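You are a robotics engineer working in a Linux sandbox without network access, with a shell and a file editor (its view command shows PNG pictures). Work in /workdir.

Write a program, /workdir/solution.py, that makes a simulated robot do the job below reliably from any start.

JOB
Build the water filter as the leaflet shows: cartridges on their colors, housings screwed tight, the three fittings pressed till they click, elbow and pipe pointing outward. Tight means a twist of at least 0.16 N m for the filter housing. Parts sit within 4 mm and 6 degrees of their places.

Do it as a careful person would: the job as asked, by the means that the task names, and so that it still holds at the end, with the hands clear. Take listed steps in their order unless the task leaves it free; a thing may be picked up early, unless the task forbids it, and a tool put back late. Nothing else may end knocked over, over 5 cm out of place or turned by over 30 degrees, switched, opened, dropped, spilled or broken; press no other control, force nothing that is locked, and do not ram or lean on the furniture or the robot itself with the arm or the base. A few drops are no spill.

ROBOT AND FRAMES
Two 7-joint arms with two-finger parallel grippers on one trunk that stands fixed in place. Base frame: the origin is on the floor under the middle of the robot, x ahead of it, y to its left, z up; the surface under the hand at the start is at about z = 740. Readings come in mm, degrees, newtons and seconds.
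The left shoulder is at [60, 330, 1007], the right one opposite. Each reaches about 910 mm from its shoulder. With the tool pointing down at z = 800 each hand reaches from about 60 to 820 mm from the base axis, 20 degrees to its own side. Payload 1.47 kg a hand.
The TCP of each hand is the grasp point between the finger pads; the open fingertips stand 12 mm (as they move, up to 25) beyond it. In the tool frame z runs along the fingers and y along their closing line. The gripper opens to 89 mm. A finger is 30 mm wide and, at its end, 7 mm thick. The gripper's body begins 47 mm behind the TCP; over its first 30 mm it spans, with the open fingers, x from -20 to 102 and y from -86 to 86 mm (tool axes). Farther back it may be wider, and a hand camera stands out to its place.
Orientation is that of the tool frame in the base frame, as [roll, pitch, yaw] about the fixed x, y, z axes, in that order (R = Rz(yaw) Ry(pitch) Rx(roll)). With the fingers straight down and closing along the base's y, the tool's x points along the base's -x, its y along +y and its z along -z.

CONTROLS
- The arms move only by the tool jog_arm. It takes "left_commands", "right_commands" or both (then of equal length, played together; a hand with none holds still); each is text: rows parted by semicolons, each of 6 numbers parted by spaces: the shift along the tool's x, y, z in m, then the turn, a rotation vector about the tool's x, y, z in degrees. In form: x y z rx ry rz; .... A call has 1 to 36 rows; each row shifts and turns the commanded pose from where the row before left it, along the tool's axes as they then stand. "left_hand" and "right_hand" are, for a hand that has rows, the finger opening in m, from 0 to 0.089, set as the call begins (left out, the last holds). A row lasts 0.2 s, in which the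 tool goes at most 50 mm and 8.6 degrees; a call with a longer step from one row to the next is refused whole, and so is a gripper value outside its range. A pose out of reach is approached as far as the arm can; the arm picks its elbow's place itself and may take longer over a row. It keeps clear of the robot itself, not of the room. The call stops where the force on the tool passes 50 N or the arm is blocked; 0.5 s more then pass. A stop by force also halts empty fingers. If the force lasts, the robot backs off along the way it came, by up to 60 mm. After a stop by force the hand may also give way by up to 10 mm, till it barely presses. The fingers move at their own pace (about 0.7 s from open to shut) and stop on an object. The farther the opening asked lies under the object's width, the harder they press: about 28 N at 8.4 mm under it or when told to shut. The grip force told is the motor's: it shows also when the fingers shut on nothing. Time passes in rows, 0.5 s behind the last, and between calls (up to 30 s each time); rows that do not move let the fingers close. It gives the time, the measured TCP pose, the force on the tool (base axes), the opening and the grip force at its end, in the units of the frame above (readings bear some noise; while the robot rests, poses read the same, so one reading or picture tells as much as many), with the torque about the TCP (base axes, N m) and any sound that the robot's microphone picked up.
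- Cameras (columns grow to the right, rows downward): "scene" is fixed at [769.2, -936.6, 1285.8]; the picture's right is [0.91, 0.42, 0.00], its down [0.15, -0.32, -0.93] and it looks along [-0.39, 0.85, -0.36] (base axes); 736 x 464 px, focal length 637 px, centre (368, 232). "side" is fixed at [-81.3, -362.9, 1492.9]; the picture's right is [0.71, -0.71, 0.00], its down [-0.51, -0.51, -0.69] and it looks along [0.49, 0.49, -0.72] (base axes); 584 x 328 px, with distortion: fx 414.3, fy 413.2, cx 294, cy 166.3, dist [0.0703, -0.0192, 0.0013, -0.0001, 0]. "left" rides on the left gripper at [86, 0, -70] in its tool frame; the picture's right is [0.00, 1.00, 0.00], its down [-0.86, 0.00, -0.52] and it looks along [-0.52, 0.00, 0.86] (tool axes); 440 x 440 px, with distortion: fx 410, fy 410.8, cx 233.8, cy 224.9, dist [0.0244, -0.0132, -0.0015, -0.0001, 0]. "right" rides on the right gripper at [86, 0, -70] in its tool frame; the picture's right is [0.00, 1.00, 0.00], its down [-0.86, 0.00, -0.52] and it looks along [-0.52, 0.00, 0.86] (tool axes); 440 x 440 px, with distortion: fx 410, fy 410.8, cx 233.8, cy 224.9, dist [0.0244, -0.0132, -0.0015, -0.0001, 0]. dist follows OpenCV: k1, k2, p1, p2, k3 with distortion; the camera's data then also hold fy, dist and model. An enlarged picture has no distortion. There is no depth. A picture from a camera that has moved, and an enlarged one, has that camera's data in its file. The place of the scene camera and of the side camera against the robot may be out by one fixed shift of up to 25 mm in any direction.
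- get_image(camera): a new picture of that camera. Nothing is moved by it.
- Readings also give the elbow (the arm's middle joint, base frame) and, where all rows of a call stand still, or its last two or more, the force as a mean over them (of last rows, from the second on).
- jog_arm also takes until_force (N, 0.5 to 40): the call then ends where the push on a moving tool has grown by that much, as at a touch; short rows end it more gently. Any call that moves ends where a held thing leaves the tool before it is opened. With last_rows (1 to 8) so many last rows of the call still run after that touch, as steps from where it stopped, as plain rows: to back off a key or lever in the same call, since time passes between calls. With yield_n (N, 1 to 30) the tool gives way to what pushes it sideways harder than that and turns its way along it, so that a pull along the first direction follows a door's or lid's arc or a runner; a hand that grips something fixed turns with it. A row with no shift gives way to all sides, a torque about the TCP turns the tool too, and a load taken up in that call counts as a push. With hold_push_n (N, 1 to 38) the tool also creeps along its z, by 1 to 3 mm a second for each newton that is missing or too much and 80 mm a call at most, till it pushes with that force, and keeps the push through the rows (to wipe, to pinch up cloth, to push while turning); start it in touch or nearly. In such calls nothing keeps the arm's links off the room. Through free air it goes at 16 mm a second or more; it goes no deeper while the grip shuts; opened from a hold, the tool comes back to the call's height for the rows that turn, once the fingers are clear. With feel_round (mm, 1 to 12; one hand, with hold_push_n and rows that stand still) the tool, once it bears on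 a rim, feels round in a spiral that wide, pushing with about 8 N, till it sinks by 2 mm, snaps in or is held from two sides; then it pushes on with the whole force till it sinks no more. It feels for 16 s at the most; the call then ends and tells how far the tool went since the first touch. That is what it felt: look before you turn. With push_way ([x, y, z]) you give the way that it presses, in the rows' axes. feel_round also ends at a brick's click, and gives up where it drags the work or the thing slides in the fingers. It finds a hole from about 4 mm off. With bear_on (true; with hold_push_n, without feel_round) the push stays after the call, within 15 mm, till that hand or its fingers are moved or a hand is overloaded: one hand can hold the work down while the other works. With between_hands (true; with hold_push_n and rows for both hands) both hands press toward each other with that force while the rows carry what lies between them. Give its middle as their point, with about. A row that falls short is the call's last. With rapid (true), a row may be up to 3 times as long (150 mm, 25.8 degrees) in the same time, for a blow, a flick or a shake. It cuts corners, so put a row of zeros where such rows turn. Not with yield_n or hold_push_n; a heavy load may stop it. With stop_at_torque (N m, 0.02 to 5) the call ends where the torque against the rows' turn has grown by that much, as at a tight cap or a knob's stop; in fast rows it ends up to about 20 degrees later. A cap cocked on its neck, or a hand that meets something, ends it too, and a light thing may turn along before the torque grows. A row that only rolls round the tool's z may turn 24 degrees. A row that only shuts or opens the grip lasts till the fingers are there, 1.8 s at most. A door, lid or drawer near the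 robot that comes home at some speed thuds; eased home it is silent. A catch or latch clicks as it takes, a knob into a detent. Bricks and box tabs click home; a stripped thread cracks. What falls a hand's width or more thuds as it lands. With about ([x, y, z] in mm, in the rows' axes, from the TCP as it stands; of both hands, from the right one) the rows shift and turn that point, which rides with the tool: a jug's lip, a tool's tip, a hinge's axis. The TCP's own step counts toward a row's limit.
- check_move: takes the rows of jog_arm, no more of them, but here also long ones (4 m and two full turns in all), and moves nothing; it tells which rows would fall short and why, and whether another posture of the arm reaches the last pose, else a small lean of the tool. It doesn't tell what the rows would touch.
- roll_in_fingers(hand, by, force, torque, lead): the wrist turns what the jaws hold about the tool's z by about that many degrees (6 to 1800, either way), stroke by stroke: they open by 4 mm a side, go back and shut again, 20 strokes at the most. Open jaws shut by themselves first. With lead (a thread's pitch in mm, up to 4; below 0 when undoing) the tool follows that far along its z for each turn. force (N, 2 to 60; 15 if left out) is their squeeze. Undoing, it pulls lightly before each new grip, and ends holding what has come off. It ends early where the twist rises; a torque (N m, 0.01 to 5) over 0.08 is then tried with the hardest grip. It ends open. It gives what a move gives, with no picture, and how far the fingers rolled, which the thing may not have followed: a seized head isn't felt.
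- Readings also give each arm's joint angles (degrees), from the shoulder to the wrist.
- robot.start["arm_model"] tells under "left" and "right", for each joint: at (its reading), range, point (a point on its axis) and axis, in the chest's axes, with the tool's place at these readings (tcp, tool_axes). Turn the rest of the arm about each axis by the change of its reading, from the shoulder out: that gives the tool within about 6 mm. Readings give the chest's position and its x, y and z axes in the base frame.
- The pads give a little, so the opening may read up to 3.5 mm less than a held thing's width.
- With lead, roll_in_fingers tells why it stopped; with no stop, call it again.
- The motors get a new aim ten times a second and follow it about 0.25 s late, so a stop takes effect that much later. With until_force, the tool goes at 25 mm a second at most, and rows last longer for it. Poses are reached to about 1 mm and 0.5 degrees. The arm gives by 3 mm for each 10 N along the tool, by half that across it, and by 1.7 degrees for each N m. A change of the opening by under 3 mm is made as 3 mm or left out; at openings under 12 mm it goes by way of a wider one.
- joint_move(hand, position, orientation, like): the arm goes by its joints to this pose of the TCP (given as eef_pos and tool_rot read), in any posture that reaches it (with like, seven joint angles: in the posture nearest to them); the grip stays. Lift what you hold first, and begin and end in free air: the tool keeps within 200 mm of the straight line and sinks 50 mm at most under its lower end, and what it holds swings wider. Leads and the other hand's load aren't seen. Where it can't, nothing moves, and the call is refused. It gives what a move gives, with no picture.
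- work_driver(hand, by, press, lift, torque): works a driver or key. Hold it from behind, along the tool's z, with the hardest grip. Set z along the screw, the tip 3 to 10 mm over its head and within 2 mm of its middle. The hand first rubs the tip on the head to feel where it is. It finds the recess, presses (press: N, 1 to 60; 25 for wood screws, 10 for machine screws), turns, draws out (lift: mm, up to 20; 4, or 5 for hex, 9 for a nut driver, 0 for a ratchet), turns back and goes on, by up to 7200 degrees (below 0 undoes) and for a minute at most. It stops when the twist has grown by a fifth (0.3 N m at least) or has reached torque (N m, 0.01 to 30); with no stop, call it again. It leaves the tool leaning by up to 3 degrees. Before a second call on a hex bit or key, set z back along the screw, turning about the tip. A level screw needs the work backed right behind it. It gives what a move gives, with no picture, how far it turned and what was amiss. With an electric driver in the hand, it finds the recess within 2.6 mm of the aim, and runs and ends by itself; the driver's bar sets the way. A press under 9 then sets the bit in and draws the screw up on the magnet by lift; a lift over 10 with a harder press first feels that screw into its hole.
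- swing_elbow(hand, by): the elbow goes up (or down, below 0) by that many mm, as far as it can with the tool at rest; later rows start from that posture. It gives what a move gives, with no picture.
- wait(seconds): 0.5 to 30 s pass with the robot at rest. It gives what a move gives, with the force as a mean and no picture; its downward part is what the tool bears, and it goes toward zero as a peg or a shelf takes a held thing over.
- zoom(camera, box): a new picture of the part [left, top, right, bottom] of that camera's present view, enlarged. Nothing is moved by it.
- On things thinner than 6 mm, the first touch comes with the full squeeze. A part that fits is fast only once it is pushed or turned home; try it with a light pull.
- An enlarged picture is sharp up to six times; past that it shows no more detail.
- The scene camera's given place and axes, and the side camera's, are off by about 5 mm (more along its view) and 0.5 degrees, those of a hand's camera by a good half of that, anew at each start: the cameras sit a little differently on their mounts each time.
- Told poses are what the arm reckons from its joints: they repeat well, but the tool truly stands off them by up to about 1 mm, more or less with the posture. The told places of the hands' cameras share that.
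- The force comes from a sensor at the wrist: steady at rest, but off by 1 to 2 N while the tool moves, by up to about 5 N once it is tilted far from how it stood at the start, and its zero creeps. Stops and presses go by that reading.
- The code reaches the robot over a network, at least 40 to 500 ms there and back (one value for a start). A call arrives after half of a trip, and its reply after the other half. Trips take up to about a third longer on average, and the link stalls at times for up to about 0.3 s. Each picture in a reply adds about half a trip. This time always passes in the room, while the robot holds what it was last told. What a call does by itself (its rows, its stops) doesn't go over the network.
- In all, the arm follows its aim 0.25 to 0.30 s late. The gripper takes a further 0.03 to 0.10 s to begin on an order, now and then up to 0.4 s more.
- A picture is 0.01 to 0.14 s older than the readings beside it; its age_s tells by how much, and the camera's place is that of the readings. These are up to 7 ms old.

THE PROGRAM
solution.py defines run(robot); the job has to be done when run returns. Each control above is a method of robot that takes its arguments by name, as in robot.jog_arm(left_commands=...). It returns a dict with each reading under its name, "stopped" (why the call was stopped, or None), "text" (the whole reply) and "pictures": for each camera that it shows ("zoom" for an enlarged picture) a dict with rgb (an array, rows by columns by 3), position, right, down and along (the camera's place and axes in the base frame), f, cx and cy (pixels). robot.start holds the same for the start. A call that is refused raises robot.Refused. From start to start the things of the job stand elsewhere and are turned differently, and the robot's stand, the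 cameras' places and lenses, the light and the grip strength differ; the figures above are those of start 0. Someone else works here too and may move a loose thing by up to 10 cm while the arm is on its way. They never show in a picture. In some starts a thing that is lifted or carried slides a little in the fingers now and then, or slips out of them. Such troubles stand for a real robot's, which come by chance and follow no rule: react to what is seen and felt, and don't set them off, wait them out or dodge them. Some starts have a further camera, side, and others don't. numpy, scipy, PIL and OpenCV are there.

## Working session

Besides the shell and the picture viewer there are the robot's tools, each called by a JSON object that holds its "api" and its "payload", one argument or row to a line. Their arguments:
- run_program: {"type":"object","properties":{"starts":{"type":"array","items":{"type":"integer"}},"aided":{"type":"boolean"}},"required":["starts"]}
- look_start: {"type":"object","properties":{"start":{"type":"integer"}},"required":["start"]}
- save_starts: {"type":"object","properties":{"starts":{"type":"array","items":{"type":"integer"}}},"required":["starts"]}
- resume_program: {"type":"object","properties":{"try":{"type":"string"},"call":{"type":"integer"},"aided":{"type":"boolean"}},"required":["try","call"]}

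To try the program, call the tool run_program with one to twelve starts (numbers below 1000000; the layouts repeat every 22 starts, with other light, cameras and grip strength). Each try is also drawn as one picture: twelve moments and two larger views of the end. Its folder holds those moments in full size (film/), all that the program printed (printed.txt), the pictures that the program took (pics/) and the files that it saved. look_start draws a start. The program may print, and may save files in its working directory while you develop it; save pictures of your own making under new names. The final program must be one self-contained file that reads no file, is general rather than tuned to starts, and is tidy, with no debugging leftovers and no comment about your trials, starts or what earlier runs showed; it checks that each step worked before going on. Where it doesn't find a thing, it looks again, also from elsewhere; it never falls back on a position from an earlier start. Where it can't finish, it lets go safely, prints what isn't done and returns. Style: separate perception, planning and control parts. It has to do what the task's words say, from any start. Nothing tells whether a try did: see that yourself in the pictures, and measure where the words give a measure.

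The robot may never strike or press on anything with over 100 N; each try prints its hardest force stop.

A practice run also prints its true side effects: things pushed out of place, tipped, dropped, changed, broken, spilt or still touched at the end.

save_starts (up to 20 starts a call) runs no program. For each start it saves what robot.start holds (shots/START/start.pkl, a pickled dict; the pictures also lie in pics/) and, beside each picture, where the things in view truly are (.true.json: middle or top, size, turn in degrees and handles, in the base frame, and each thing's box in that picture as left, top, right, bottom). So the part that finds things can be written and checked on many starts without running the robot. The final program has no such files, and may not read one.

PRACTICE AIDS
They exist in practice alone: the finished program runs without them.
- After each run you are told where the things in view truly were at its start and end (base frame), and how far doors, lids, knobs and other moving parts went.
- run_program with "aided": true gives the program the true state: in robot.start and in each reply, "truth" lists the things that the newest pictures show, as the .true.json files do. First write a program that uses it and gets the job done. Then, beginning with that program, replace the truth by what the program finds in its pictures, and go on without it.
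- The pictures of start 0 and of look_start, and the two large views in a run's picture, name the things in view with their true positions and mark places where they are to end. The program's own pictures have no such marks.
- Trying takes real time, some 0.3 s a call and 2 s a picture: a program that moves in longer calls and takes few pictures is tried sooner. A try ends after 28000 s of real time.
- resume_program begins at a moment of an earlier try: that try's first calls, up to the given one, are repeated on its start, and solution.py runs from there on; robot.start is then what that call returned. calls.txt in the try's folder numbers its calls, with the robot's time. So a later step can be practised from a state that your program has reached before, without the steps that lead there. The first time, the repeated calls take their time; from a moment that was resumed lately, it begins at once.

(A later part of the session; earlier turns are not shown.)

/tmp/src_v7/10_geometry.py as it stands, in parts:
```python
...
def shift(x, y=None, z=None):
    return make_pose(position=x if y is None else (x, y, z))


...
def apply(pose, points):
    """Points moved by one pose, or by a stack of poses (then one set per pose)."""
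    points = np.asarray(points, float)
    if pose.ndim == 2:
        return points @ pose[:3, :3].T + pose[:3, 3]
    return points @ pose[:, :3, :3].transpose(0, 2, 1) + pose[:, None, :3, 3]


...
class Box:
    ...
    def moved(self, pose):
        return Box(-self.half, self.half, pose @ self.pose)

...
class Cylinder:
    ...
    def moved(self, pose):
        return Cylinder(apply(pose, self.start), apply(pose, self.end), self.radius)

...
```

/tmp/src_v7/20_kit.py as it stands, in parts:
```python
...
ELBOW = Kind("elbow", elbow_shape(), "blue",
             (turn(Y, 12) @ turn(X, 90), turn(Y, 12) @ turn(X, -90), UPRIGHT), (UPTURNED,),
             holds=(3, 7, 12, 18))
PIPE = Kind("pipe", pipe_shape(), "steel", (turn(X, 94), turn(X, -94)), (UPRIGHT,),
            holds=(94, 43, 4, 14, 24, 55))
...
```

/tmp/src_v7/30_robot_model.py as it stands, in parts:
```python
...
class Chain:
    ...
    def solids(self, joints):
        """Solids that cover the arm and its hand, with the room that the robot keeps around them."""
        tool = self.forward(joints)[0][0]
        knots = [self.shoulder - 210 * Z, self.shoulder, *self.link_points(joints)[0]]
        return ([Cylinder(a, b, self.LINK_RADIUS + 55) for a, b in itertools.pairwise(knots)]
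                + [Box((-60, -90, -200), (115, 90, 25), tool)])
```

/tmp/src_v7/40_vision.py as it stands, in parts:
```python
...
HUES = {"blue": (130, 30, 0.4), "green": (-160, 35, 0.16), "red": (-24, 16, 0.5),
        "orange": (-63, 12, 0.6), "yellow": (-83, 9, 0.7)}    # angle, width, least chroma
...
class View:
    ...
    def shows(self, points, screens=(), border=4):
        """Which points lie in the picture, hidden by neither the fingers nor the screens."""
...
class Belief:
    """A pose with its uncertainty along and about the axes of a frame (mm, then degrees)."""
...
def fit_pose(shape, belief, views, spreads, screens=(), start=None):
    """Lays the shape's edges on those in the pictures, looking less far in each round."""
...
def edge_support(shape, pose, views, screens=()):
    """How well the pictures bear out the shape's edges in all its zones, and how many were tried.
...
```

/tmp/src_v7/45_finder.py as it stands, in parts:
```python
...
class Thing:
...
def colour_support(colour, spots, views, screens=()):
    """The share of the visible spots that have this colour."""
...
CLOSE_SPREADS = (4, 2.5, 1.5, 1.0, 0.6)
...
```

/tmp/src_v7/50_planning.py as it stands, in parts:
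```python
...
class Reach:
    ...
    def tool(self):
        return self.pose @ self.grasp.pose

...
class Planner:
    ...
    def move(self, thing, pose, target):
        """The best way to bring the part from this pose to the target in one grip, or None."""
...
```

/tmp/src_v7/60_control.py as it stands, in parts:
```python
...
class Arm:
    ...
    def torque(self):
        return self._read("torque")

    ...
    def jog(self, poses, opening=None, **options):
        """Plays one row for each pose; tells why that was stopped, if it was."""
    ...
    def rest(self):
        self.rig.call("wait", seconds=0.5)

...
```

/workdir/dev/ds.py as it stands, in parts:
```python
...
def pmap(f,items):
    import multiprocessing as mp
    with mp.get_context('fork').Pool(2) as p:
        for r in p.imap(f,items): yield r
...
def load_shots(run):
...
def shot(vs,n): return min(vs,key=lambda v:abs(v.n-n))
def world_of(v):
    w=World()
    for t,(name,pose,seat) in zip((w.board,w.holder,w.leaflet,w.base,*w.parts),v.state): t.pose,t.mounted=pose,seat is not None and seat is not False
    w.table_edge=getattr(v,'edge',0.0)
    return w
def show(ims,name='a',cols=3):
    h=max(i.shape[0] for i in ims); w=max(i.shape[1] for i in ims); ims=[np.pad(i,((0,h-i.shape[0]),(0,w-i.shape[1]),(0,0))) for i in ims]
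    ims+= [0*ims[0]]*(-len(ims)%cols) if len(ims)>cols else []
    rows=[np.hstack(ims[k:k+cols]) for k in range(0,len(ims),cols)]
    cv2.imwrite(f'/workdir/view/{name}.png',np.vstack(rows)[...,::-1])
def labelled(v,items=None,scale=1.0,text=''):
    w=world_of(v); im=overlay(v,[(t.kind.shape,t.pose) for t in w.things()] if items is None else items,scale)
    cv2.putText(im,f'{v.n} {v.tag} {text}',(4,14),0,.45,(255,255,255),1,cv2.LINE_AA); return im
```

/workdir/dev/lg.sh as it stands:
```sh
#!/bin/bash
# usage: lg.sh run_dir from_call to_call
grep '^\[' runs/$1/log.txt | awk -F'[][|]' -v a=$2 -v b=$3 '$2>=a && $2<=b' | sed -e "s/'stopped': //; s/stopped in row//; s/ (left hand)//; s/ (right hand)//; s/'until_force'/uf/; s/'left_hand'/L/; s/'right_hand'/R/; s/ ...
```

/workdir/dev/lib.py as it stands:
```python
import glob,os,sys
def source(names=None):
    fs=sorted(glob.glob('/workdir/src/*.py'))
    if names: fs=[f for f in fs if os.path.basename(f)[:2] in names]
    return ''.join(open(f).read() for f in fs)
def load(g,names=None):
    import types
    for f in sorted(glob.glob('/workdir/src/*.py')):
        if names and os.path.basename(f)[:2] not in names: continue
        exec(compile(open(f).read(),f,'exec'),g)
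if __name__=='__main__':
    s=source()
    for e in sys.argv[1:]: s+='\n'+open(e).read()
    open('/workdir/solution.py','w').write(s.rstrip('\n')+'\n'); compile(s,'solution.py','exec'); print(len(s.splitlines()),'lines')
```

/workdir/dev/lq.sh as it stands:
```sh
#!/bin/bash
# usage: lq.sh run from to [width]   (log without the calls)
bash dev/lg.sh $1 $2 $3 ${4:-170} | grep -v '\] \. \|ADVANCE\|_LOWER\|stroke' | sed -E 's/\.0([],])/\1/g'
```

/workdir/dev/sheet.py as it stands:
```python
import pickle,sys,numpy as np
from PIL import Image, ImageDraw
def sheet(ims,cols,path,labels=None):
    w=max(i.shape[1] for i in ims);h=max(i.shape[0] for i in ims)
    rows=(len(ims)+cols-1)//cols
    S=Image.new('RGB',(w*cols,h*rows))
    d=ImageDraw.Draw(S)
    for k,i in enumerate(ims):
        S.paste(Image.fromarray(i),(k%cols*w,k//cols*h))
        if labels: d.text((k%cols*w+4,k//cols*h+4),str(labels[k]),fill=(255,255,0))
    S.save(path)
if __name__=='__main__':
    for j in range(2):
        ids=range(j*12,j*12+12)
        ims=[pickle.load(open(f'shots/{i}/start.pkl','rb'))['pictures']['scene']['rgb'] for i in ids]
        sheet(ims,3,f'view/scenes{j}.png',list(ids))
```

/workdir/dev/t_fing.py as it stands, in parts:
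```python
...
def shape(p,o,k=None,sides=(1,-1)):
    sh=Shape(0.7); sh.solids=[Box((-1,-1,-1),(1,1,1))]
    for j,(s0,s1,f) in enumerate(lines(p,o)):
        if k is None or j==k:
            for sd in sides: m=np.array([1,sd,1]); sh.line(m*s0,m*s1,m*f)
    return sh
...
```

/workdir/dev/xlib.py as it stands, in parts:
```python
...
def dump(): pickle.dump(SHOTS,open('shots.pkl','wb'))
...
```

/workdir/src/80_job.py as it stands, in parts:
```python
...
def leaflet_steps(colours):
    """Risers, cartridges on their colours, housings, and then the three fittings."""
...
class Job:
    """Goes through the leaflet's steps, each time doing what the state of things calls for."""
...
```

```bash
cd /workdir && cat dev/ds.py; cat dev/t_track.py; cat dev/t_held.py
```

```text
import sys; sys.path.insert(0,'/workdir/dev'); import lib,pickle,json,glob,time; lib.load(globals())
from sheet import sheet
np.set_printoptions(precision=1, suppress=True, linewidth=170); cv2.setNumThreads(1)
def load_views(path):
    cams={h:Camera() for h in HANDS}; out=[]
    for tag,h,d in pickle.load(open(path,'rb')):
        if 'lens' in d:
            pic=dict(rgb=d['rgb'],f=d['focal'][0],fy=d['focal'][1],cx=d['centre'][0]+.5,cy=d['centre'][1]+.5,dist=d['lens'])
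        else: pic=d['picture']
        v=View(pic,cams[h],d['tool'],d['opening']); v.tag=tag; v.hand=h
        out.append(v)
    return out,cams
def overlay(v,items,scale=1.5,gamma=0.8):
    im=cv2.resize((255*(v.rgb/255.)**gamma).astype('u1'),None,fx=scale,fy=scale,interpolation=cv2.INTER_CUBIC)
    for k,(shape,pose) in enumerate(items):
        p,_=shape.edges(apply(inverse(pose),v.eye)); p=apply(pose,p); p=p[v.shows(p)]
        for u in (v.project(p)[0]+.5)*scale-.5: cv2.circle(im,tuple(int(round(x*8)) for x in u),6,[(255,0,255),(0,255,255),(255,255,0)][k%3],-1,cv2.LINE_AA,3)
    return im
def rect(v,o,ex,ey,ur,vr,s,g=5):
    u=np.arange(*ur,1/s); w=np.arange(*vr,1/s); U,V=np.meshgrid(u,w)
    im=cv2.remap(v.rgb,v.project(np.array(o)+U[...,None]*np.array(ex)+V[...,None]*np.array(ey))[0].astype('f4'),None,cv2.INTER_CUBIC)
    im=(255*(im/255.)**0.7).astype('u1')
    for a in range(-600,600,g):
        x=int(round((a-u[0])*s))
        if a%(2*g)==0: cv2.putText(im,str(a),(x-10,12),0,0.38,(255,255,0)); cv2.putText(im,str(a),(0,int((a-w[0])*s)+3),0,0.38,(255,255,0))
        for b in range(-600,600,g): cv2.circle(im,(x,int(round((b-w[0])*s))),1,(255,0,0),-1)
    return im
def true_things(start):
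    out=[]
    for s in (start%22,start%22+22):
        for f in glob.glob(f'/workdir/shots/{s}/pics/*.true.json'):
            for t in json.load(open(f))['things']:
                if not any(o['name']==t['name'] and np.linalg.norm(np.subtract(o['centre'],t['centre']))<10 for o in out): out.append(t)
    return out
def true_of(start,name): return [t for t in true_things(start) if all(w in t['name'] for w in name.split()) and (name=='leaflet' or 'leaflet' not in t['name'])]
DATA=sorted(glob.glob('/workdir/runs/009_start*/shots.pkl'))+sorted(glob.glob('/workdir/runs/008_start*/shots.pkl'))
def start_of(path): return int(path.split('start')[-1].split('/')[0])
def pmap(f,items):
    import multiprocessing as mp
    with mp.get_context('fork').Pool(2) as p:
        for r in p.imap(f,items): yield r
KINDS={k.name:k for k in [BOARD,LEAFLET,BASE,*PARTS]}
def load_world(s):
    w=World(); free=[w.board,w.leaflet,w.base,*w.parts]
    for name,pose in pickle.load(open(f'/workdir/dev/world_{s}.pkl','rb')):
        if name=='holder': continue
        if name=='edge': w.table_edge=pose; continue
        t=next(t for t in free if t.kind.name==name and t.pose is None); w.put(t,pose)
    return w
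def survey_views(s):
    vs,cams=load_views([p for p in DATA if start_of(p)==s][0]); vs=[v for v in vs if v.tag=='survey']
    for h in HANDS: calibrate(cams[h],[v for v in vs if v.hand==h])
    return vs
def closeup(vs,P,items,half=90,size=400):
    v=min(vs,key=lambda v:np.linalg.norm(v.project(np.array(P,float))[0]-[233,190])); sc=size/2/half
    im=overlay(v,items,sc); c=((v.project(np.array(P,float))[0]+.5)*sc).astype(int)
    return np.pad(im,((size,size),(size,size),(0,0)))[c[1]+size//2:c[1]+size*3//2,c[0]+size//2:c[0]+size*3//2]
def load_shots(run):
    out=[]
    for d in pickle.load(open(f'/workdir/runs/{run}/shots.pkl','rb')):
        cam=Camera(); cam.correction=d['correction']; cam.grey=d['grey']
        v=View(dict(rgb=cv2.imdecode(d['rgb'],1),f=d['focal'],cx=d['centre'][0]+.5,cy=d['centre'][1]+.5),cam,d['tool'],d['opening'])
        v.n,v.tag,v.hand,v.truth,v.state,v.load=d['n'],d['tag'],d['hand'],d['truth'],d['world'],d.get('load'); out.append(v)
    for h in HANDS:
        last=[v for v in out if v.hand==h][-1].camera
        for v in out:
            if v.hand==h and not v.camera.correction[:3,3].any(): v.camera=last
    B=out[-1].state[0][1]; e=find_table_edge(B,out[:8]) if B is not None else 0.0
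    for v in out: v.edge=e
    return out
def shot(vs,n): return min(vs,key=lambda v:abs(v.n-n))
def world_of(v):
    w=World()
    for t,(name,pose,seat) in zip((w.board,w.holder,w.leaflet,w.base,*w.parts),v.state): t.pose,t.mounted=pose,seat is not None and seat is not False
    w.table_edge=getattr(v,'edge',0.0)
    return w
def show(ims,name='a',cols=3):
    h=max(i.shape[0] for i in ims); w=max(i.shape[1] for i in ims); ims=[np.pad(i,((0,h-i.shape[0]),(0,w-i.shape[1]),(0,0))) for i in ims]
    ims+= [0*ims[0]]*(-len(ims)%cols) if len(ims)>cols else []
    rows=[np.hstack(ims[k:k+cols]) for k in range(0,len(ims),cols)]
    cv2.imwrite(f'/workdir/view/{name}.png',np.vstack(rows)[...,::-1])
def labelled(v,items=None,scale=1.0,text=''):
    w=world_of(v); im=overlay(v,[(t.kind.shape,t.pose) for t in w.things()] if items is None else items,scale)
    cv2.putText(im,f'{v.n} {v.tag} {text}',(4,14),0,.45,(255,255,255),1,cv2.LINE_AA); return im
import os
exec(open('/workdir/dev/t_held.py').read().split('def one')[0])
def one(run):
    out=[]
    for v in load_shots(run):
        if v.tag!='approach': continue
        w=world_of(v); tcp=apply(v.tool,APPROACH*Z); th=min([p for p in w.parts if p.pose is not None],key=lambda p:(np.linalg.norm(p.points-tcp,axis=1).min()-8*(p.kind is HOUSING))); kind=th.kind
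        if len(sys.argv)>2 and sys.argv[2] not in kind.name: continue
        t=truth_near(v,kind,th.pose); r,p=track_mounted(w,th,th.pose,[v]) if th.mounted else track(w,th,[v]); d=difference(p,th.pose,kind.shape.middle)
        out.append(f"{run[1:3]}_{run.split('start')[1]}:{v.n} {kind.name[:5]}{'M'*th.mounted} r{r:.2f} d{d[:3]} r{np.degrees(d[3:])} err {t and apply(p,kind.shape.middle)-t['centre']} tilt {angle_between(p[:3,2],Z):.0f}/{t and t['tilt']}")
    return out
for o in pmap(one,[os.path.basename(r) for r in sorted(glob.glob('/workdir/runs/'+sys.argv[1]))]):
    for l in o: print(' '.join(l.split()).replace('[ ','['))
import os
exec(open('/workdir/dev/ds.py').read())
def truth_near(v,kind,pose):
    tr=[t for t in v.truth or [] if all(w in t['name'] for w in kind.name.split())]
    m=apply(pose,kind.shape.middle); return min(tr,key=lambda t:np.linalg.norm(m-t['centre'])) if tr else None
def one(run):
    out=''
    for v in load_shots(run):
        if v.load is None: continue
        w=world_of(v); th=w.parts[v.load]; kind=th.kind; t=truth_near(v,kind,th.pose)
        if len(sys.argv)>2 and sys.argv[2] not in kind.name: continue
        p=fit_held(kind,th.pose,v); T=inverse(v.tool); d=difference(T@p,T@th.pose,kind.shape.middle); R=v.tool[:3,:3].T
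        e=lambda q:R@(apply(q,kind.shape.middle)-t['centre']) if t else None
        out+=f"{run[-2:]}:{v.n} {kind.name[:5]} s{edge_support(kind.shape,th.pose,[v])[0]:.2f}>{edge_support(kind.shape,p,[v])[0]:.2f} d{d[:3]} r{np.degrees(d[3:])} err {e(th.pose)}>{e(p)} tilt {angle_between(p[:3,2],Z):.0f}/{t and t['tilt']}\n"
    return out
if __name__=='__main__':
    for o in pmap(one,[os.path.basename(r) for r in sorted(glob.glob('/workdir/runs/'+sys.argv[1]))]): print(o,end='')
```

```bash
cd /workdir && ls runs | tr '\n' ' ' | cut -c1-1500; echo; cat > dev/t_mount.py <<'EOF'
import os
exec(open('/workdir/dev/ds.py').read())
STEPS=leaflet_steps(('white','black','orange'))
def variants(w,th,seat,vs):
    out=[]; kind=th.kind
    for low in (None,2):
        screens=w.solids(but=(th,w.base))+([] if low is None else [s.moved(shift(0,0,-low)) for s in w.base.solids])
        pose=fit_pose(kind.shape,Belief(seat,(1.5,1.5,1,1.5,1.5,10)),vs,CLOSE_SPREADS[1:],screens)
        sup,cnt=edge_support(kind.shape,pose,vs,screens); cols=[]
        for least in (0.7,0.45):
            HUES['yellow']=(-83,9,least); cols.append(colour_support(kind.colour,apply(pose,kind.shape.spots),vs,screens))
        out.append((sup,cnt,*cols,np.linalg.norm((pose-seat)[:2,3]),(pose-seat)[2,3]))
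    return out
def one(run):
    out=[]
    for v in load_shots(run):
        w=world_of(v)
        if w.base.pose is None or v.n<27 or not v.truth: continue
        for k,st in enumerate(STEPS):
            seat=w.base.pose@st.target.pose; kind=st.kind
            here=[p for p in w.parts if p.mounted and np.linalg.norm((p.pose-seat)[:2,3])<6]
            own=[p for p in here if p.kind is kind]; rank=k//3 if k<9 else 0
            if len(here)>rank+1 or len(here)<rank: continue
            th=own[0] if own else Thing(kind); seat=th.pose if own else seat
            scr=w.solids(but=(th,w.base)); sh=v.shows(apply(seat,kind.shape.spots),scr).mean()
            if sh<0.3: continue
            m=apply(seat,kind.shape.middle); tr=[t for t in v.truth if all(x in t['name'] for x in kind.name.split())]
            true=any(np.linalg.norm(m-t['centre'])<(14 if kind in (ELBOW,PIPE) else 7) for t in tr)
            tcp=np.linalg.norm((v.tool@shift(0,0,60))[:3,3]-m)
            out.append(dict(run=run,n=v.n,tag=v.tag,kind=kind.name,own=bool(own),true=true,shown=sh,dist=np.linalg.norm(v.eye-m),tcp=tcp,load=None if v.load is None else w.parts[v.load].kind.name,under=v.load is not None and np.linalg.norm((w.parts[v.load].pose-seat)[:2,3])<15,res=variants(w,th,seat,[v])))
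    return out
runs=[os.path.basename(r) for g in sys.argv[1:] for r in sorted(glob.glob('/workdir/runs/'+g)) if os.path.exists(r+'/shots.pkl')]
R=[e for o in pmap(one,runs) for e in o]; pickle.dump(R,open('/tmp/mount.pkl','wb')); print(len(runs),len(R))
EOF
time python3 dev/t_mount.py '015_*' '016_*' '018_*' '020_*' '023_*'
```

```text
003_start0 004_start0 005_start0 006_start7 007_start7 008_start22 008_start23 008_start24 008_start25 009_start44 009_start45 009_start47 009_start48 009_start49 009_start50 009_start52 009_start53 009_start54 009_start56 009_start57 009_start58 010_start0 010_start1 010_start7 011_start7 012_start0 013_start0 014_start1 014_start2 015_start3 015_start4 015_start5 015_start6 016_start66 016_start67 016_start68 016_start73 016_start74 016_start75 017_start67 018_start76 018_start77 018_start78 018_start79 018_start80 018_start81 019_start76 020_start82 020_start83 020_start84 020_start85 020_start86 020_start87 021_start86 022_start85 023_start103 023_start90 023_start92 023_start95 023_start96 023_start98 

28 4648
real	2m26.191s
user	4m17.507s
sys	0m8.350s
```

```bash
cd /workdir && for r in runs/01[568]_* runs/02[03]_*; do awk -v r=$(basename $r) '/CARRY/{k=$3" "$4} /feel_round/{sp="SPIRAL "} /lowered/{ if($3=="False"||prev=="False") printf "%s %s %s %s%s %s\n", r, $1, k, sp, $3, $5; prev=$3; sp=""}' $r/log.txt; done | sed 's/cost//; s/_start/:/; s/|[0-9]*\]//; s/\[//' | awk '{k=$1" "$3; if(k!=p){printf "\n%s %s@%s: ",$1,$3,$2}; p=k; printf "%s%s ", ($0~/SPIRAL/?"S":""), $NF}'; echo; cat runs/01[568]_*/log.txt runs/02[03]_*/log.txt | awk '/CARRY/{k=$3; if($4=="cartridge")k="cart"; st=($0~/>[SL]/)} /lowered True/{if(!st) print k,$5}' | python3 -c "
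import sys,collections,numpy as np
d=collections.defaultdict(list)
for l in sys.stdin: k,v=l.split(); d[k].append(float(v))
for k,v in d.items(): print(k,len(v),np.percentile(v,[0,5,25,50,75,95,100]).round(1))"
```

```text
015:3 riser@50: 14.5 0.3 15.6 S-0.6 
015:4 riser@49: 15.9 S15.9 -0.3 
015:4 knob@375: 9.3 S-0.1 
015:5 riser@50: 15.6 S15.6 S-0.7 
015:6 riser@90: 15.6 S3.4 
015:6 white@121: 62.0 1.3 
015:6 housing@264: 6.0 0.3 
016:66 housing@285: 7.9 S1.6 
016:66 elbow@389: 12.1 S0.2 
016:73 housing@237: 7.0 0.9 6.9 0.9 
016:73 elbow@469: 10.5 S0.5 
016:73 pipe@551: 9.0 2.3 
016:74 housing@183: 83.2 S82.9 S83.1 1.5 7.0 S-1.0 
016:74 knob@434: 9.9 2.2 
016:75 elbow@444: 9.8 2.1 
018:76 riser@95: 17.3 1.3 
018:76 pipe@625: 17.0 S8.5 -3.3 10.4 S0.1 
018:78 elbow@460: 7.0 0.2 
018:79 white@142: 0.4 0.4 
018:79 orange@195: -0.1 0.2 
018:79 housing@245: 7.7 2.1 
018:79 knob@461: 9.7 0.5 
018:79 elbow@516: 9.6 S-0.5 
018:80 knob@393: 10.4 S0.8 
018:80 pipe@533: 8.8 0.1 
018:81 black@143: 0.0 0.1 
018:81 housing@391: 6.2 S0.7 
018:81 knob@488: 10.1 S-0.1 
018:81 pipe@648: 9.7 S-1.4 
020:82 riser@102: 14.4 0.2 
020:82 housing@210: 5.7 1.4 
020:82 knob@439: 9.5 0.2 
020:83 riser@57: 16.1 1.2 
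020:83 black@154: 10.9 0.0 
020:84 riser@85: 14.2 0.0 
020:84 housing@214: 5.8 -0.0 
020:84 knob@471: 10.3 S-0.1 
020:84 elbow@536: 9.1 S-0.1 
020:84 pipe@619: 13.6 S0.4 
020:85 housing@311: 6.9 2.6 
020:85 elbow@505: 6.3 1.4 
020:85 pipe@576: 12.5 S10.1 S8.4 -5.2 
020:87 housing@280: 6.6 0.5 
020:87 pipe@550: 11.2 S-2.4 
023:103 white@131: 6.0 S6.6 S6.5 5.8 25.0 S11.5 0.6 
023:103 housing@370: 7.2 S0.3 8.2 S2.2 
023:103 knob@533: 10.1 0.7 
023:103 elbow@667: 8.9 S-2.2 
023:90 housing@336: 5.2 S1.4 
023:90 elbow@482: 10.1 S-0.1 
023:90 pipe@570: 11.2 4.5 
023:92 knob@430: 9.3 -0.1 
023:92 elbow@482: 10.3 4.6 
023:95 riser@51: 14.4 S-0.3 14.4 -0.1 
023:96 riser@63: 15.8 -0.2 
023:96 orange@187: 53.6 S53.6 S54.2 3.1 
023:96 housing@361: 5.2 1.8 
023:96 knob@538: 11.2 S1.0 
023:96 elbow@592: 11.0 S-0.5 
023:96 pipe@681: 14.0 S0.8 
023:98 riser@180: 68.3 S67.7 S49.2 -3.5 68.3 S67.8 S67.9 -0.1 68.6 S67.9 S67.8 -0.1 69.2 S68.8 S59.1 -7.2 67.8 S59.8 S60.9 -6.6 68.5 S68.1 S57.9 -6.7 68.3 S67.4 S67.5 -1.0 68.0 S61.3 S61.7 -5.7 67.5 S67.0 S66.8 -0.9 66.8 S66.1 S66.4 -1.1 68.1 S67.8 S59.8 -6.9 67.8 S66.4 S55.5 -7.1 67.8 S53.1 S63.6 -2.5 67.6 S66.9 S48.6 67.7 S34.0 S36.2 -6.7 67.1 S49.5 S2.0 
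riser 97 [-7.2 -6.6 -0.3 -0.2  0.   0.5  3.4]
cart 83 [-0.7 -0.3 -0.1  0.1  0.4  1.3  5.8]
housing 81 [-1.   0.   0.4  0.9  1.3  2.2  3. ]
knob 26 [-0.1 -0.1  0.2  0.6  2.1  3.   4.7]
elbow 27 [-2.2 -0.5  0.2  1.   1.5  2.2  4.6]
pipe 28 [-5.2 -3.   0.3  1.2  1.7  2.6  4.5]
```

```bash
cd /workdir && cat > /tmp/an.py <<'EOF'
import pickle,numpy as np,collections
R=pickle.load(open('/tmp/mount.pkl','rb'))
np.set_printoptions(precision=2,suppress=True,linewidth=200)
def rate(e,var,col): s,c,c0,c1,d,z=e['res'][var]; return s*c/(c+10)*(.25+.75*(c0,c1)[col])*(d<3.5)
for name,sel in (('own look',lambda e:e['tcp']<90 and e['load'] is None),('under load',lambda e:e['under']),('other shown>.7',lambda e:e['shown']>.7 and e['tcp']>=90 and not e['under'] and e['dist']<420)):
    print('==',name)
    for kind in ('riser','white cartridge','black cartridge','orange cartridge','housing','knob','elbow','pipe'):
        E=[e for e in R if e['kind']==kind and sel(e)]
        P=[e for e in E if e['own'] and e['true']]; N=[e for e in E if not e['own'] and not e['true']]
        for var,col in ((0,0),(1,1)):
            print(f'{kind[:6]:6} v{var}',len(P),np.percentile([rate(e,var,col) for e in P] or [0],[0,1,5,25,50]),' neg',len(N),np.percentile([rate(e,var,col) for e in N] or [0],[50,95,99,100]))
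EOF
python3 /tmp/an.py
```

```text
== own look
riser  v0 84 [0.33 0.34 0.4  0.47 0.56]  neg 1 [0.09 0.09 0.09 0.09]
riser  v1 84 [0.52 0.53 0.56 0.61 0.65]  neg 1 [0.05 0.05 0.05 0.05]
white  v0 36 [0.42 0.45 0.49 0.54 0.58]  neg 53 [0.18 0.29 0.31 0.32]
white  v1 36 [0.43 0.45 0.49 0.54 0.58]  neg 53 [0.16 0.24 0.28 0.29]
black  v0 34 [0.33 0.36 0.51 0.65 0.68]  neg 61 [0.13 0.21 0.28 0.3 ]
black  v1 34 [0.34 0.35 0.51 0.69 0.73]  neg 61 [0.11 0.2  0.22 0.23]
orange v0 27 [0.59 0.6  0.63 0.64 0.68]  neg 43 [0.13 0.34 0.38 0.41]
orange v1 27 [0.66 0.66 0.67 0.69 0.71]  neg 43 [0.13 0.3  0.36 0.38]
housin v0 150 [0.62 0.63 0.65 0.69 0.71]  neg 80 [0.06 0.08 0.09 0.1 ]
housin v1 150 [0.62 0.63 0.65 0.69 0.71]  neg 80 [0.06 0.08 0.09 0.1 ]
knob   v0 82 [0.59 0.61 0.64 0.68 0.7 ]  neg 54 [0.02 0.04 0.04 0.04]
knob   v1 82 [0.59 0.61 0.64 0.68 0.7 ]  neg 54 [0.02 0.04 0.04 0.04]
elbow  v0 181 [0.55 0.61 0.63 0.67 0.7 ]  neg 33 [0.02 0.05 0.05 0.05]
elbow  v1 181 [0.55 0.61 0.63 0.67 0.7 ]  neg 33 [0.02 0.05 0.05 0.05]
pipe   v0 139 [0.   0.   0.44 0.53 0.59]  neg 20 [0.03 0.15 0.2  0.21]
pipe   v1 139 [0.   0.   0.44 0.53 0.59]  neg 20 [0.03 0.15 0.2  0.21]
== under load
riser  v0 79 [0.07 0.13 0.28 0.42 0.49]  neg 96 [0.09 0.21 0.28 0.29]
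riser  v1 79 [0.03 0.08 0.44 0.51 0.56]  neg 96 [0.08 0.33 0.4  0.4 ]
white  v0 0 [0. 0. 0. 0. 0.]  neg 25 [0.25 0.31 0.35 0.36]
white  v1 0 [0. 0. 0. 0. 0.]  neg 25 [0.22 0.3  0.31 0.32]
black  v0 4 [0.49 0.49 0.49 0.5  0.54]  neg 29 [0.25 0.32 0.33 0.33]
black  v1 4 [0.47 0.47 0.48 0.52 0.54]  neg 29 [0.21 0.27 0.28 0.29]
orange v0 4 [0.33 0.34 0.36 0.46 0.51]  neg 27 [0.29 0.42 0.53 0.56]
orange v1 4 [0.36 0.37 0.38 0.46 0.5 ]  neg 27 [0.23 0.41 0.47 0.48]
housin v0 0 [0. 0. 0. 0. 0.]  neg 1 [0.15 0.15 0.15 0.15]
housin v1 0 [0. 0. 0. 0. 0.]  neg 1 [0.15 0.15 0.15 0.15]
knob   v0 0 [0. 0. 0. 0. 0.]  neg 34 [0.04 0.05 0.05 0.05]
knob   v1 0 [0. 0. 0. 0. 0.]  neg 34 [0.04 0.05 0.05 0.05]
elbow  v0 0 [0. 0. 0. 0. 0.]  neg 27 [0.03 0.06 0.1  0.11]
elbow  v1 0 [0. 0. 0. 0. 0.]  neg 27 [0.03 0.06 0.1  0.11]
pipe   v0 0 [0. 0. 0. 0. 0.]  neg 26 [0.15 0.37 0.41 0.41]
pipe   v1 0 [0. 0. 0. 0. 0.]  neg 26 [0.15 0.37 0.41 0.41]
== other shown>.7
riser  v0 151 [0.33 0.38 0.42 0.48 0.56]  neg 302 [0.08 0.15 0.16 0.18]
riser  v1 151 [0.39 0.41 0.5  0.58 0.64]  neg 302 [0.06 0.16 0.17 0.18]
white  v0 38 [0.35 0.37 0.41 0.41 0.42]  neg 2 [0.21 0.24 0.24 0.25]
white  v1 38 [0.34 0.35 0.35 0.35 0.38]  neg 2 [0.18 0.21 0.21 0.21]
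black  v0 59 [0.36 0.4  0.45 0.58 0.65]  neg 13 [0.11 0.3  0.46 0.5 ]
black  v1 59 [0.38 0.4  0.45 0.63 0.67]  neg 13 [0.09 0.26 0.42 0.46]
orange v0 35 [0.45 0.48 0.53 0.61 0.67]  neg 11 [0.18 0.25 0.26 0.26]
orange v1 35 [0.44 0.47 0.56 0.63 0.68]  neg 11 [0.15 0.21 0.22 0.22]
housin v0 0 [0. 0. 0. 0. 0.]  neg 0 [0. 0. 0. 0.]
housin v1 0 [0. 0. 0. 0. 0.]  neg 0 [0. 0. 0. 0.]
knob   v0 157 [0.19 0.46 0.56 0.62 0.65]  neg 375 [0.02 0.03 0.05 0.09]
knob   v1 157 [0.2  0.46 0.56 0.62 0.65]  neg 375 [0.02 0.03 0.05 0.09]
elbow  v0 33 [0.16 0.25 0.45 0.61 0.65]  neg 253 [0.02 0.04 0.07 0.09]
elbow  v1 33 [0.16 0.24 0.45 0.61 0.65]  neg 253 [0.02 0.04 0.07 0.09]
pipe   v0 0 [0. 0. 0. 0. 0.]  neg 106 [0.08 0.17 0.2  0.3 ]
pipe   v1 0 [0. 0. 0. 0. 0.]  neg 106 [0.08 0.17 0.2  0.3 ]
```

```bash
cd /workdir && cat > /tmp/an2.py <<'EOF'
exec(open('/tmp/an.py').read().split('for name,sel')[0])
def p(e): print(e['run'],e['n'],e['tag'],e['kind'],'own',e['own'],'true',e['true'],f"shown {e['shown']:.2f} load {e['load']} r {rate(e,1,1):.2f}",np.array(e['res'][1]))
print('under, own'); 
for e in R:
    if e['under'] and e['own'] and rate(e,1,1)<.42: p(e)
print('own look low')
for e in R:
    if e['tcp']<90 and e['load'] is None and e['own'] and rate(e,1,1)<.42 and e['run']!='023_start98': p(e)
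print('riser absent under cartridge')
for e in R:
    if e['under'] and e['kind']=='riser' and 'cart' in e['load'] and not e['true']: p(e)
EOF
python3 /tmp/an2.py
```

```text
under, own
015_start6 117 place riser own True true True shown 0.81 load white cartridge r 0.03 [ 0.12 26.    0.04  0.05  0.12  0.  ]
015_start6 124 place riser own True true True shown 0.74 load white cartridge r 0.19 [ 0.42 21.    0.43  0.55  0.52 -0.  ]
016_start73 157 place riser own True true True shown 1.00 load orange cartridge r 0.09 [ 0.39 60.    0.04  0.04  0.37 -0.11]
020_start83 149 place riser own True true True shown 0.95 load black cartridge r 0.41 [ 0.52 37.    0.97  1.    0.35 -0.  ]
023_start103 143 place riser own True true False shown 0.55 load white cartridge r 0.10 [ 0.46 18.    0.04  0.12  0.48 -0.  ]
023_start103 211 place riser own True true False shown 0.38 load white cartridge r 0.07 [0.7  7.   0.   0.   0.34 0.  ]
023_start103 221 place riser own True true False shown 0.43 load white cartridge r 0.08 [ 0.7   8.    0.    0.    0.34 -0.  ]
023_start96 467 place orange cartridge own True true True shown 0.33 load housing r 0.36 [ 0.53 36.    0.83  0.83  1.37 -0.1 ]
own look low
018_start76 176 place black cartridge own True true True shown 0.43 load None r 0.36 [ 0.7  47.    0.5   0.5   1.02  0.01]
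018_start76 645 place pipe own True true False shown 0.52 load None r 0.25 [  0.31 154.     0.83   0.83   0.55   0.21]
018_start78 169 place black cartridge own True true True shown 0.30 load None r 0.34 [ 0.75 45.    0.42  0.42  0.82 -0.24]
020_start84 633 place pipe own True true True shown 0.96 load None r 0.29 [  0.39 194.     0.72   0.72   1.5   -0.01]
020_start87 582 approach pipe own True true True shown 1.00 load None r 0.00 [  0.73 181.     1.     1.     3.74  -0.92]
023_start92 666 approach pipe own True true True shown 1.00 load None r 0.00 [  0.66 178.     0.87   0.87   4.09  -0.58]
023_start92 677 approach pipe own True true True shown 1.00 load None r 0.00 [  0.72 176.     0.92   0.92   4.09  -0.55]
023_start96 721 place pipe own True true True shown 1.00 load None r 0.42 [  0.58 201.     0.67   0.67   1.08   0.19]
riser absent under cartridge
023_start103 143 place riser own True true False shown 0.55 load white cartridge r 0.10 [ 0.46 18.    0.04  0.12  0.48 -0.  ]
023_start103 211 place riser own True true False shown 0.38 load white cartridge r 0.07 [0.7  7.   0.   0.   0.34 0.  ]
023_start103 221 place riser own True true False shown 0.43 load white cartridge r 0.08 [ 0.7   8.    0.    0.    0.34 -0.  ]
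```

```bash
cd /workdir && cat > /tmp/v.py <<'EOF'
exec(open('/workdir/dev/ds.py').read())
ims=[]
for run,n in (('015_start6',117),('016_start73',157),('018_start78',169),('023_start103',143),('023_start92',666),('020_start84',633)):
    v=shot(load_shots(run),n); w=world_of(v)
    ims.append(labelled(v,[(t.kind.shape,t.pose) for t in w.parts if t.mounted or (v.load is not None and t is w.parts[v.load])],1.0,run))
show(ims)
EOF
python3 /tmp/v.py
```

```text
(no output)
```

View /workdir/view/a.png

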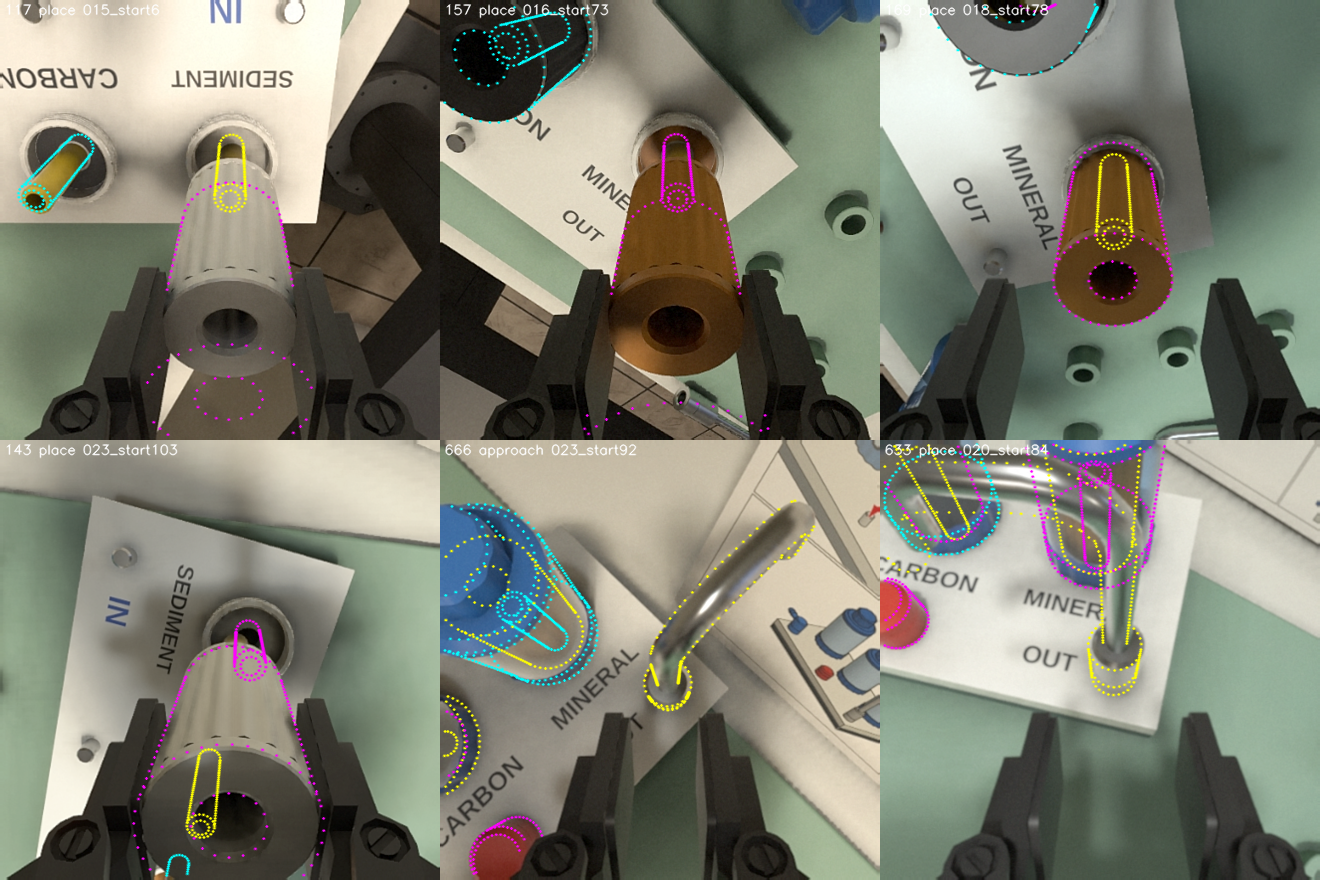

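```bash
cd /workdir && cat > dev/x_yield.py <<'EOF'
def run(robot):
    job=STATE['job']=Job(robot); arm=job.rig.arms[1]
    def say(t): print(t,arm.pose[:3,3],'z',arm.pose[:3,2].round(3).tolist(),'F',arm.force,'M',arm.torque.round(2).tolist())
    arm.rest(); say('start')
    arm.jog([arm.pose]*4,yield_n=1); say('yield1'); arm.rest(); say('rest')
    arm.jog([arm.pose]*4,yield_n=1); say('yield2'); arm.rest(); say('rest')
    arm.jog([arm.pose] * 2, hold_push_n=8, feel_round=4, push_way=(-arm.pose[2, :3]).tolist()); say('spiral')
    arm.rest(); say('rest')
    for k in range(4):
        arm.move(shift(arm.force*(1,1,0)/3.5)@arm.pose,stride=1); say('relief')
    arm.move(shift(0,0,3)@arm.pose); say('up3')
    arm.move(shift(0,0,70)@arm.pose,stride=10); say('up')
EOF
python3 dev/lib.py dev/debug.py dev/x_yield.py
```

```text
2722 lines
```

{"api": "resume_program", "payload": {
  "try": "023_start103",
  "call": 140,
  "aided": true
}}

```text
start 103: the program ran to its end; ended at 333 s after 13 calls; force stops 0; side effects: wj fl sediment is still touched; picture: runs/024_start103/film.png
truly, at the start (base frame, mm): water filter base middle [604.0, 47.0, 774.0], turned 172.0 degrees; riser tube middle [695.0, -200.0, 786.0], turned -90.0 degrees; white sediment cartridge middle [647.0, -101.0, 792.0], turned -116.0 degrees; riser tube middle [625.0, -200.0, 786.0], turned -90.0 degrees; black carbon cartridge middle [710.0, 397.0, 792.0], turned 70.0 degrees; riser tube middle [555.0, -200.0, 786.0], turned -90.0 degrees; orange mineral cartridge middle [741.0, 262.0, 792.0], turned -106.0 degrees; filter housing middle [676.0, 187.0, 780.0], turned 89.0 degrees; filter housing middle [582.0, 314.0, 780.0], turned -63.0 degrees; filter housing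 middle [543.0, -364.0, 780.0], turned 84.0 degrees; inlet elbow middle [422.0, 244.0, 757.0], turned -56.0 degrees; red flow knob middle [404.0, -31.0, 752.0], turned 51.0 degrees; outlet pipe middle [410.0, -298.0, 757.0], turned -64.0 degrees; green kit board middle [585.0, 5.0, 757.0], turned -90.0 degrees
truly, at the end (base frame, mm): water filter base middle [604.0, 47.0, 774.0], turned 172.0 degrees; riser tube middle [688.0, 9.0, 802.0], turned -109.0 degrees; white sediment cartridge middle [685.0, 5.0, 888.0], turned -62.0 degrees; riser tube middle [600.0, 22.0, 802.0], turned -52.0 degrees; black carbon cartridge middle [710.0, 397.0, 792.0], turned 70.0 degrees; riser tube middle [513.0, 34.0, 802.0], turned -83.0 degrees; orange mineral cartridge middle [741.0, 262.0, 792.0], turned -106.0 degrees; filter housing middle [676.0, 187.0, 780.0], turned 89.0 degrees; filter housing middle [582.0, 314.0, 780.0], turned -63.0 degrees; filter housing middle [543.0, -364.0, 780.0], turned 84.0 degrees; inlet elbow middle [422.0, 244.0, 757.0], turned -56.0 degrees; red flow knob middle [404.0, -31.0, 752.0], turned 51.0 degrees; outlet pipe middle [409.0, -298.0, 757.0], turned -64.0 degrees; green kit board middle [585.0, 5.0, 757.0], turned -90.0 degrees; water filter leaflet middle [930.0, 42.0, 873.0], turned -103.0 degrees
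start [681.5  10.1 851.4] z [0.267, 0.041, -0.963] F [ 3.1 -6.6  7.3] M [-0.35, -0.01, -0.02]
yield1 [681.4  10.1 851.4] z [0.267, 0.043, -0.963] F [ 3.2 -6.6  7.3] M [-0.36, 0.02, -0.03]
rest [681.4  10.1 851.4] z [0.265, 0.043, -0.963] F [ 3.1 -6.5  7.3] M [-0.36, 0.01, -0.02]
yield2 [681.4  10.1 851.4] z [0.265, 0.043, -0.963] F [ 3.2 -6.5  7.3] M [-0.37, 0.04, -0.03]
rest [681.4  10.2 851.4] z [0.265, 0.043, -0.963] F [ 3.1 -6.4  7.3] M [-0.37, 0.03, -0.03]
spiral [680.7   4.9 851.3] z [0.275, 0.082, -0.958] F [7.9 7.5 5.1] M [0.3, -0.24, 0.03]
rest [680.5   4.8 851.4] z [0.273, 0.082, -0.958] F [7.3 7.1 5.3] M [0.28, -0.21, 0.04]
relief [680.9   5.2 851.3] z [0.267, 0.073, -0.961] F [4.  4.3 6.9] M [0.12, -0.02, 0.03]
relief [681.4   5.3 851.4] z [0.259, 0.071, -0.963] F [0.4 2.6 8. ] M [0.02, 0.15, 0.02]
relief [681.4   5.3 851.4] z [0.261, 0.069, -0.963] F [1.  2.3 8.1] M [-0.01, 0.13, 0.02]
relief [681.5   5.5 851.3] z [0.258, 0.066, -0.964] F [0.5 1.5 8.4] M [-0.08, 0.19, 0.02]
up3 [681.5   5.4 851.3] z [0.258, 0.066, -0.964] F [1.8 2.  5. ] M [0.01, 0.1, 0.01]
up [680.6   3.6 914.5] z [0.25, 0.061, -0.966] F [ 0.6  0.  -0.2] M [-0.02, 0.11, 0.0]
```

```bash
cd /workdir && grep -n "no hand" runs/023_start92/log.txt | head -3; bash dev/lq.sh 023_start92 520 690 200 | head -70
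```

```text
476:[550|1234] SETBACK no hand gets at the pipe
481:[556|1261] SETBACK no hand gets at the pipe
486:[562|1286] SETBACK no hand gets at the pipe
[521|1187] mounted elbow 0.68 [494.5 249.4 801.4] d[-0.6 0.2 -0.1] r[-0.1 0.1 1.7] head-178.5 true[495, 249, 802] tilt0 yaw-1.0
[521|1187] PRESS elbow
[521|1187] APPROACH left tilt0 w0 h58 play5.0 c0.3 at[506.3 249.7 842.6] z[-0.01, 0, -1] q[10 8 0 130 0 43 -93]
[525|1193] mounted elbow 0.64 [494.6 249.2 801.4] d[0.1 -0.2 0. ] r[0.3 -0.1 -1.5] head180.0 true[495, 249, 802] tilt0 yaw-1.0
[543|1222] mounted elbow 0.64 [494.2 249. 801. ] d[-0.4 -0.2 -0.4] r[0.3 0. 0.4] head-179.7 true[495, 249, 801] tilt0 yaw-1.0
[543|1222] LOCATE pipe
[550|1234] mounted pipe 0.09 [759.8 246.9 850.1] d[0.2 -0.8 0.1] r[-0.3 0.6 0.9] head0.7 true[717, -257, 761] tilt94 yaw177.0
[550|1234] detect pipe 0.39 (array([743.1, 300.7, 752.6]), [-0.07, 1, -0.07]) 16s
[550|1234] SETBACK no hand gets at the pipe
[550|1234] LOCATE pipe
[556|1261] mounted pipe 0.11 [760.1 247.2 850. ] d[0.5 -0.4 0.1] r[-1. 0.3 2.1] head1.8 true[717, -257, 761] tilt94 yaw177.0
[556|1261] detect pipe 0.36 (array([740.7, 301.6, 748.4]), [-0, -0.99, -0.11]) 15s
[556|1261] SETBACK no hand gets at the pipe
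[556|1261] LOCATE pipe
[562|1286] mounted pipe 0.10 [759.7 247.2 850. ] d[0.2 -0.4 0. ] r[-0.7 0.4 4.2] head3.9 true[717, -257, 761] tilt94 yaw177.0
[562|1286] detect pipe 0.37 (array([743.6, 300.9, 750.4]), [-0.02, 1, 0.01]) 15s
[562|1286] SETBACK no hand gets at the pipe
[562|1286] LOCATE pipe
[568|1311] mounted pipe 0.10 [759.8 246.6 850.1] d[0.2 -1. 0.1] r[-0.5 0.3 1.6] head1.4 true[717, -257, 761] tilt94 yaw177.0
[568|1311] detect pipe 0.36 (array([743.2, 300.3, 752.1]), [-0.1, 0.99, -0.04]) 15s
[568|1311] SETBACK no hand gets at the pipe
[568|1311] LOCATE pipe
[574|1336] mounted pipe 0.11 [760. 247.3 850.1] d[0.4 -0.3 0.1] r[-1.2 0.8 1.7] head1.4 true[717, -257, 761] tilt94 yaw177.0
[574|1336] detect pipe 0.35 (array([741.3, 283.8, 748.2]), [0.04, -1, -0.04]) 21s
[601|1401] detect pipe 0.53 (array([719.9, -257.6, 761. ]), [-0, 1, -0.07]) 10s
[608|1423] mounted pipe 0.00 [759.6 247.6 849.9] d[0. 0. 0.] r[0. 0. 0.] head-0.3 true[717, -257, 761] tilt94 yaw177.0
[608|1423] detect pipe 0.53 (array([719.4, -257. , 760.8]), [-0.02, 1, -0.03]) 7s
[608|1423] SETBACK no hand gets at the pipe
[608|1423] CARRY pipe ~ cost 3.6
[608|1423] APPROACH right tilt70 w10 h67 play7.0 c1.9 at[743.6 -256.4 782.5] z[-0.03, -0.37, -0.93] q[14 66 -3 47 -18 75 -67]
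[612|1439] track pipe 0.63 [718.2 -256.9 760.9] d[-1.1 0.1 0. ] r[-0.8 1.3 0.3] true[717, -257, 761] tilt94 yaw177.0
[617|1449] PLACE right tilt70 w10 h67 play7.0 c0.1 at[725.1 228.8 851.5] z[0.45, 0.82, -0.34] q[22 78 46 47 56 4 -106]
[618|1452] REFUSED joint_move was refused: it found no way there; nothing moved
[624|1463] held pipe 0.70 [714.6 258.4 889.9] in tool d[-0.1 0.4 -0.2] r[0.9 -0.4 -0.1] true[713, 260, 891] tilt1 yaw151.0
[624|1463] track base 0.64 [622.5 293.9 774.5] d[1.8 -1.1 -0. ] r[0. 0. -0.2] true[622, 295, 774] tilt0 yaw0.0
[629|1477] lowered True missing 1.3
[633|1482] mounted pipe 0.53 [715.2 258.1 849.8] d[-0.7 0.4 -0.2] r[-0.1 -0. 0.6] head151.0 true[714, 259, 851] tilt0 yaw151.0
[633|1482] ALIGN pipe
[633|1482] APPROACH left tilt0 w10 h119 play7.0 c0.4 at[736.5 246.6 903.7] z[0, -0, -1] q[7 49 0 56 0 75 -22]
[639|1494] mounted pipe 0.62 [714.4 258.2 849.9] d[-0.8 0.1 0.1] r[0.2 0.4 1.5] head152.5 true[714, 259, 851] tilt0 yaw151.0
[648|1513] mounted pipe 0.56 [759. 242.6 849.9] d[0.2 -0.8 0. ] r[-0.1 -0. -1.7] head-11.7 true[761, 242, 851] tilt0 yaw-11.0
[648|1513] ALIGN pipe
[648|1513] APPROACH left tilt0 w10 h119 play7.0 c0.0 at[734.9 247.4 903.6] z[0.01, -0, -1] q[7 47 0 58 0 74 -5]
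[652|1521] mounted pipe 0.67 [759.4 242.8 849.8] d[0.4 0.1 -0.1] r[0.2 0.7 0.7] head-11.1 true[761, 242, 851] tilt0 yaw-11.0
[661|1537] mounted pipe 0.69 [760. 247. 849.9] d[0.1 -0.2 0.1] r[0.1 -0. 0. ] head-0.7 true[762, 246, 851] tilt0 yaw-1.0
[661|1537] PRESS pipe
[661|1537] APPROACH left tilt40 w10 h69 play5.0 c0.0 at[732.4 243.7 854.4] z[0.46, 0.45, -0.77] q[21 37 -8 93 -50 40 97]
[666|1545] mounted pipe 0.00 [760.5 248.3 850. ] d[0.5 1.4 0. ] r[1.7 -1.5 -0.1] head-0.9 true[762, 246, 851] tilt0 yaw-1.0
[666|1545] SETBACK the pipe isn't where it was
[666|1545] LOCATE pipe
[673|1555] mounted pipe 0.52 [759.1 246.1 849.9] d[-0.9 -0.8 -0. ] r[-0.3 -0.4 -0.3] head-1.1 true[762, 246, 851] tilt0 yaw-1.0
[673|1555] detect pipe 0.37 (array([744.4, 296.1, 795.8]), [0.18, 0.98, -0]) 17s
[673|1555] PRESS pipe
[673|1555] APPROACH left tilt40 w10 h69 play5.0 c0.0 at[733.6 241.8 854.2] z[0.18, 0.62, -0.77] q[22 51 -4 66 -40 70 110]
[677|1578] mounted pipe 0.00 [760.4 247.7 849.9] d[1.3 1.6 -0.1] r[1.3 -1.3 0.1] head-1.0 true[762, 246, 851] tilt0 yaw-1.0
[677|1578] SETBACK the pipe isn't where it was
[677|1578] LOCATE pipe
[684|1589] mounted pipe 0.53 [758.9 246.9 849.9] d[-0.2 0.8 0. ] r[0.3 0.4 -0.3] head-1.3 true[762, 246, 851] tilt0 yaw-1.0
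[684|1589] detect pipe 0.37 (array([765.8, 257.5, 805.2]), [-0.03, -0, 1]) 15s
[684|1589] PRESS pipe
[684|1589] APPROACH left tilt60 w10 h66 play5.0 c0.0 at[724.2 237.2 851.3] z[0.63, 0.6, -0.5] q[27 38 -8 98 -81 48 126]
[688|1612] mounted pipe 0.47 [759.5 246.5 849.8] d[0.7 -0.4 -0.1] r[-0.1 -0.3 0.6] head-0.8 true[762, 246, 851] tilt0 yaw-1.0
```

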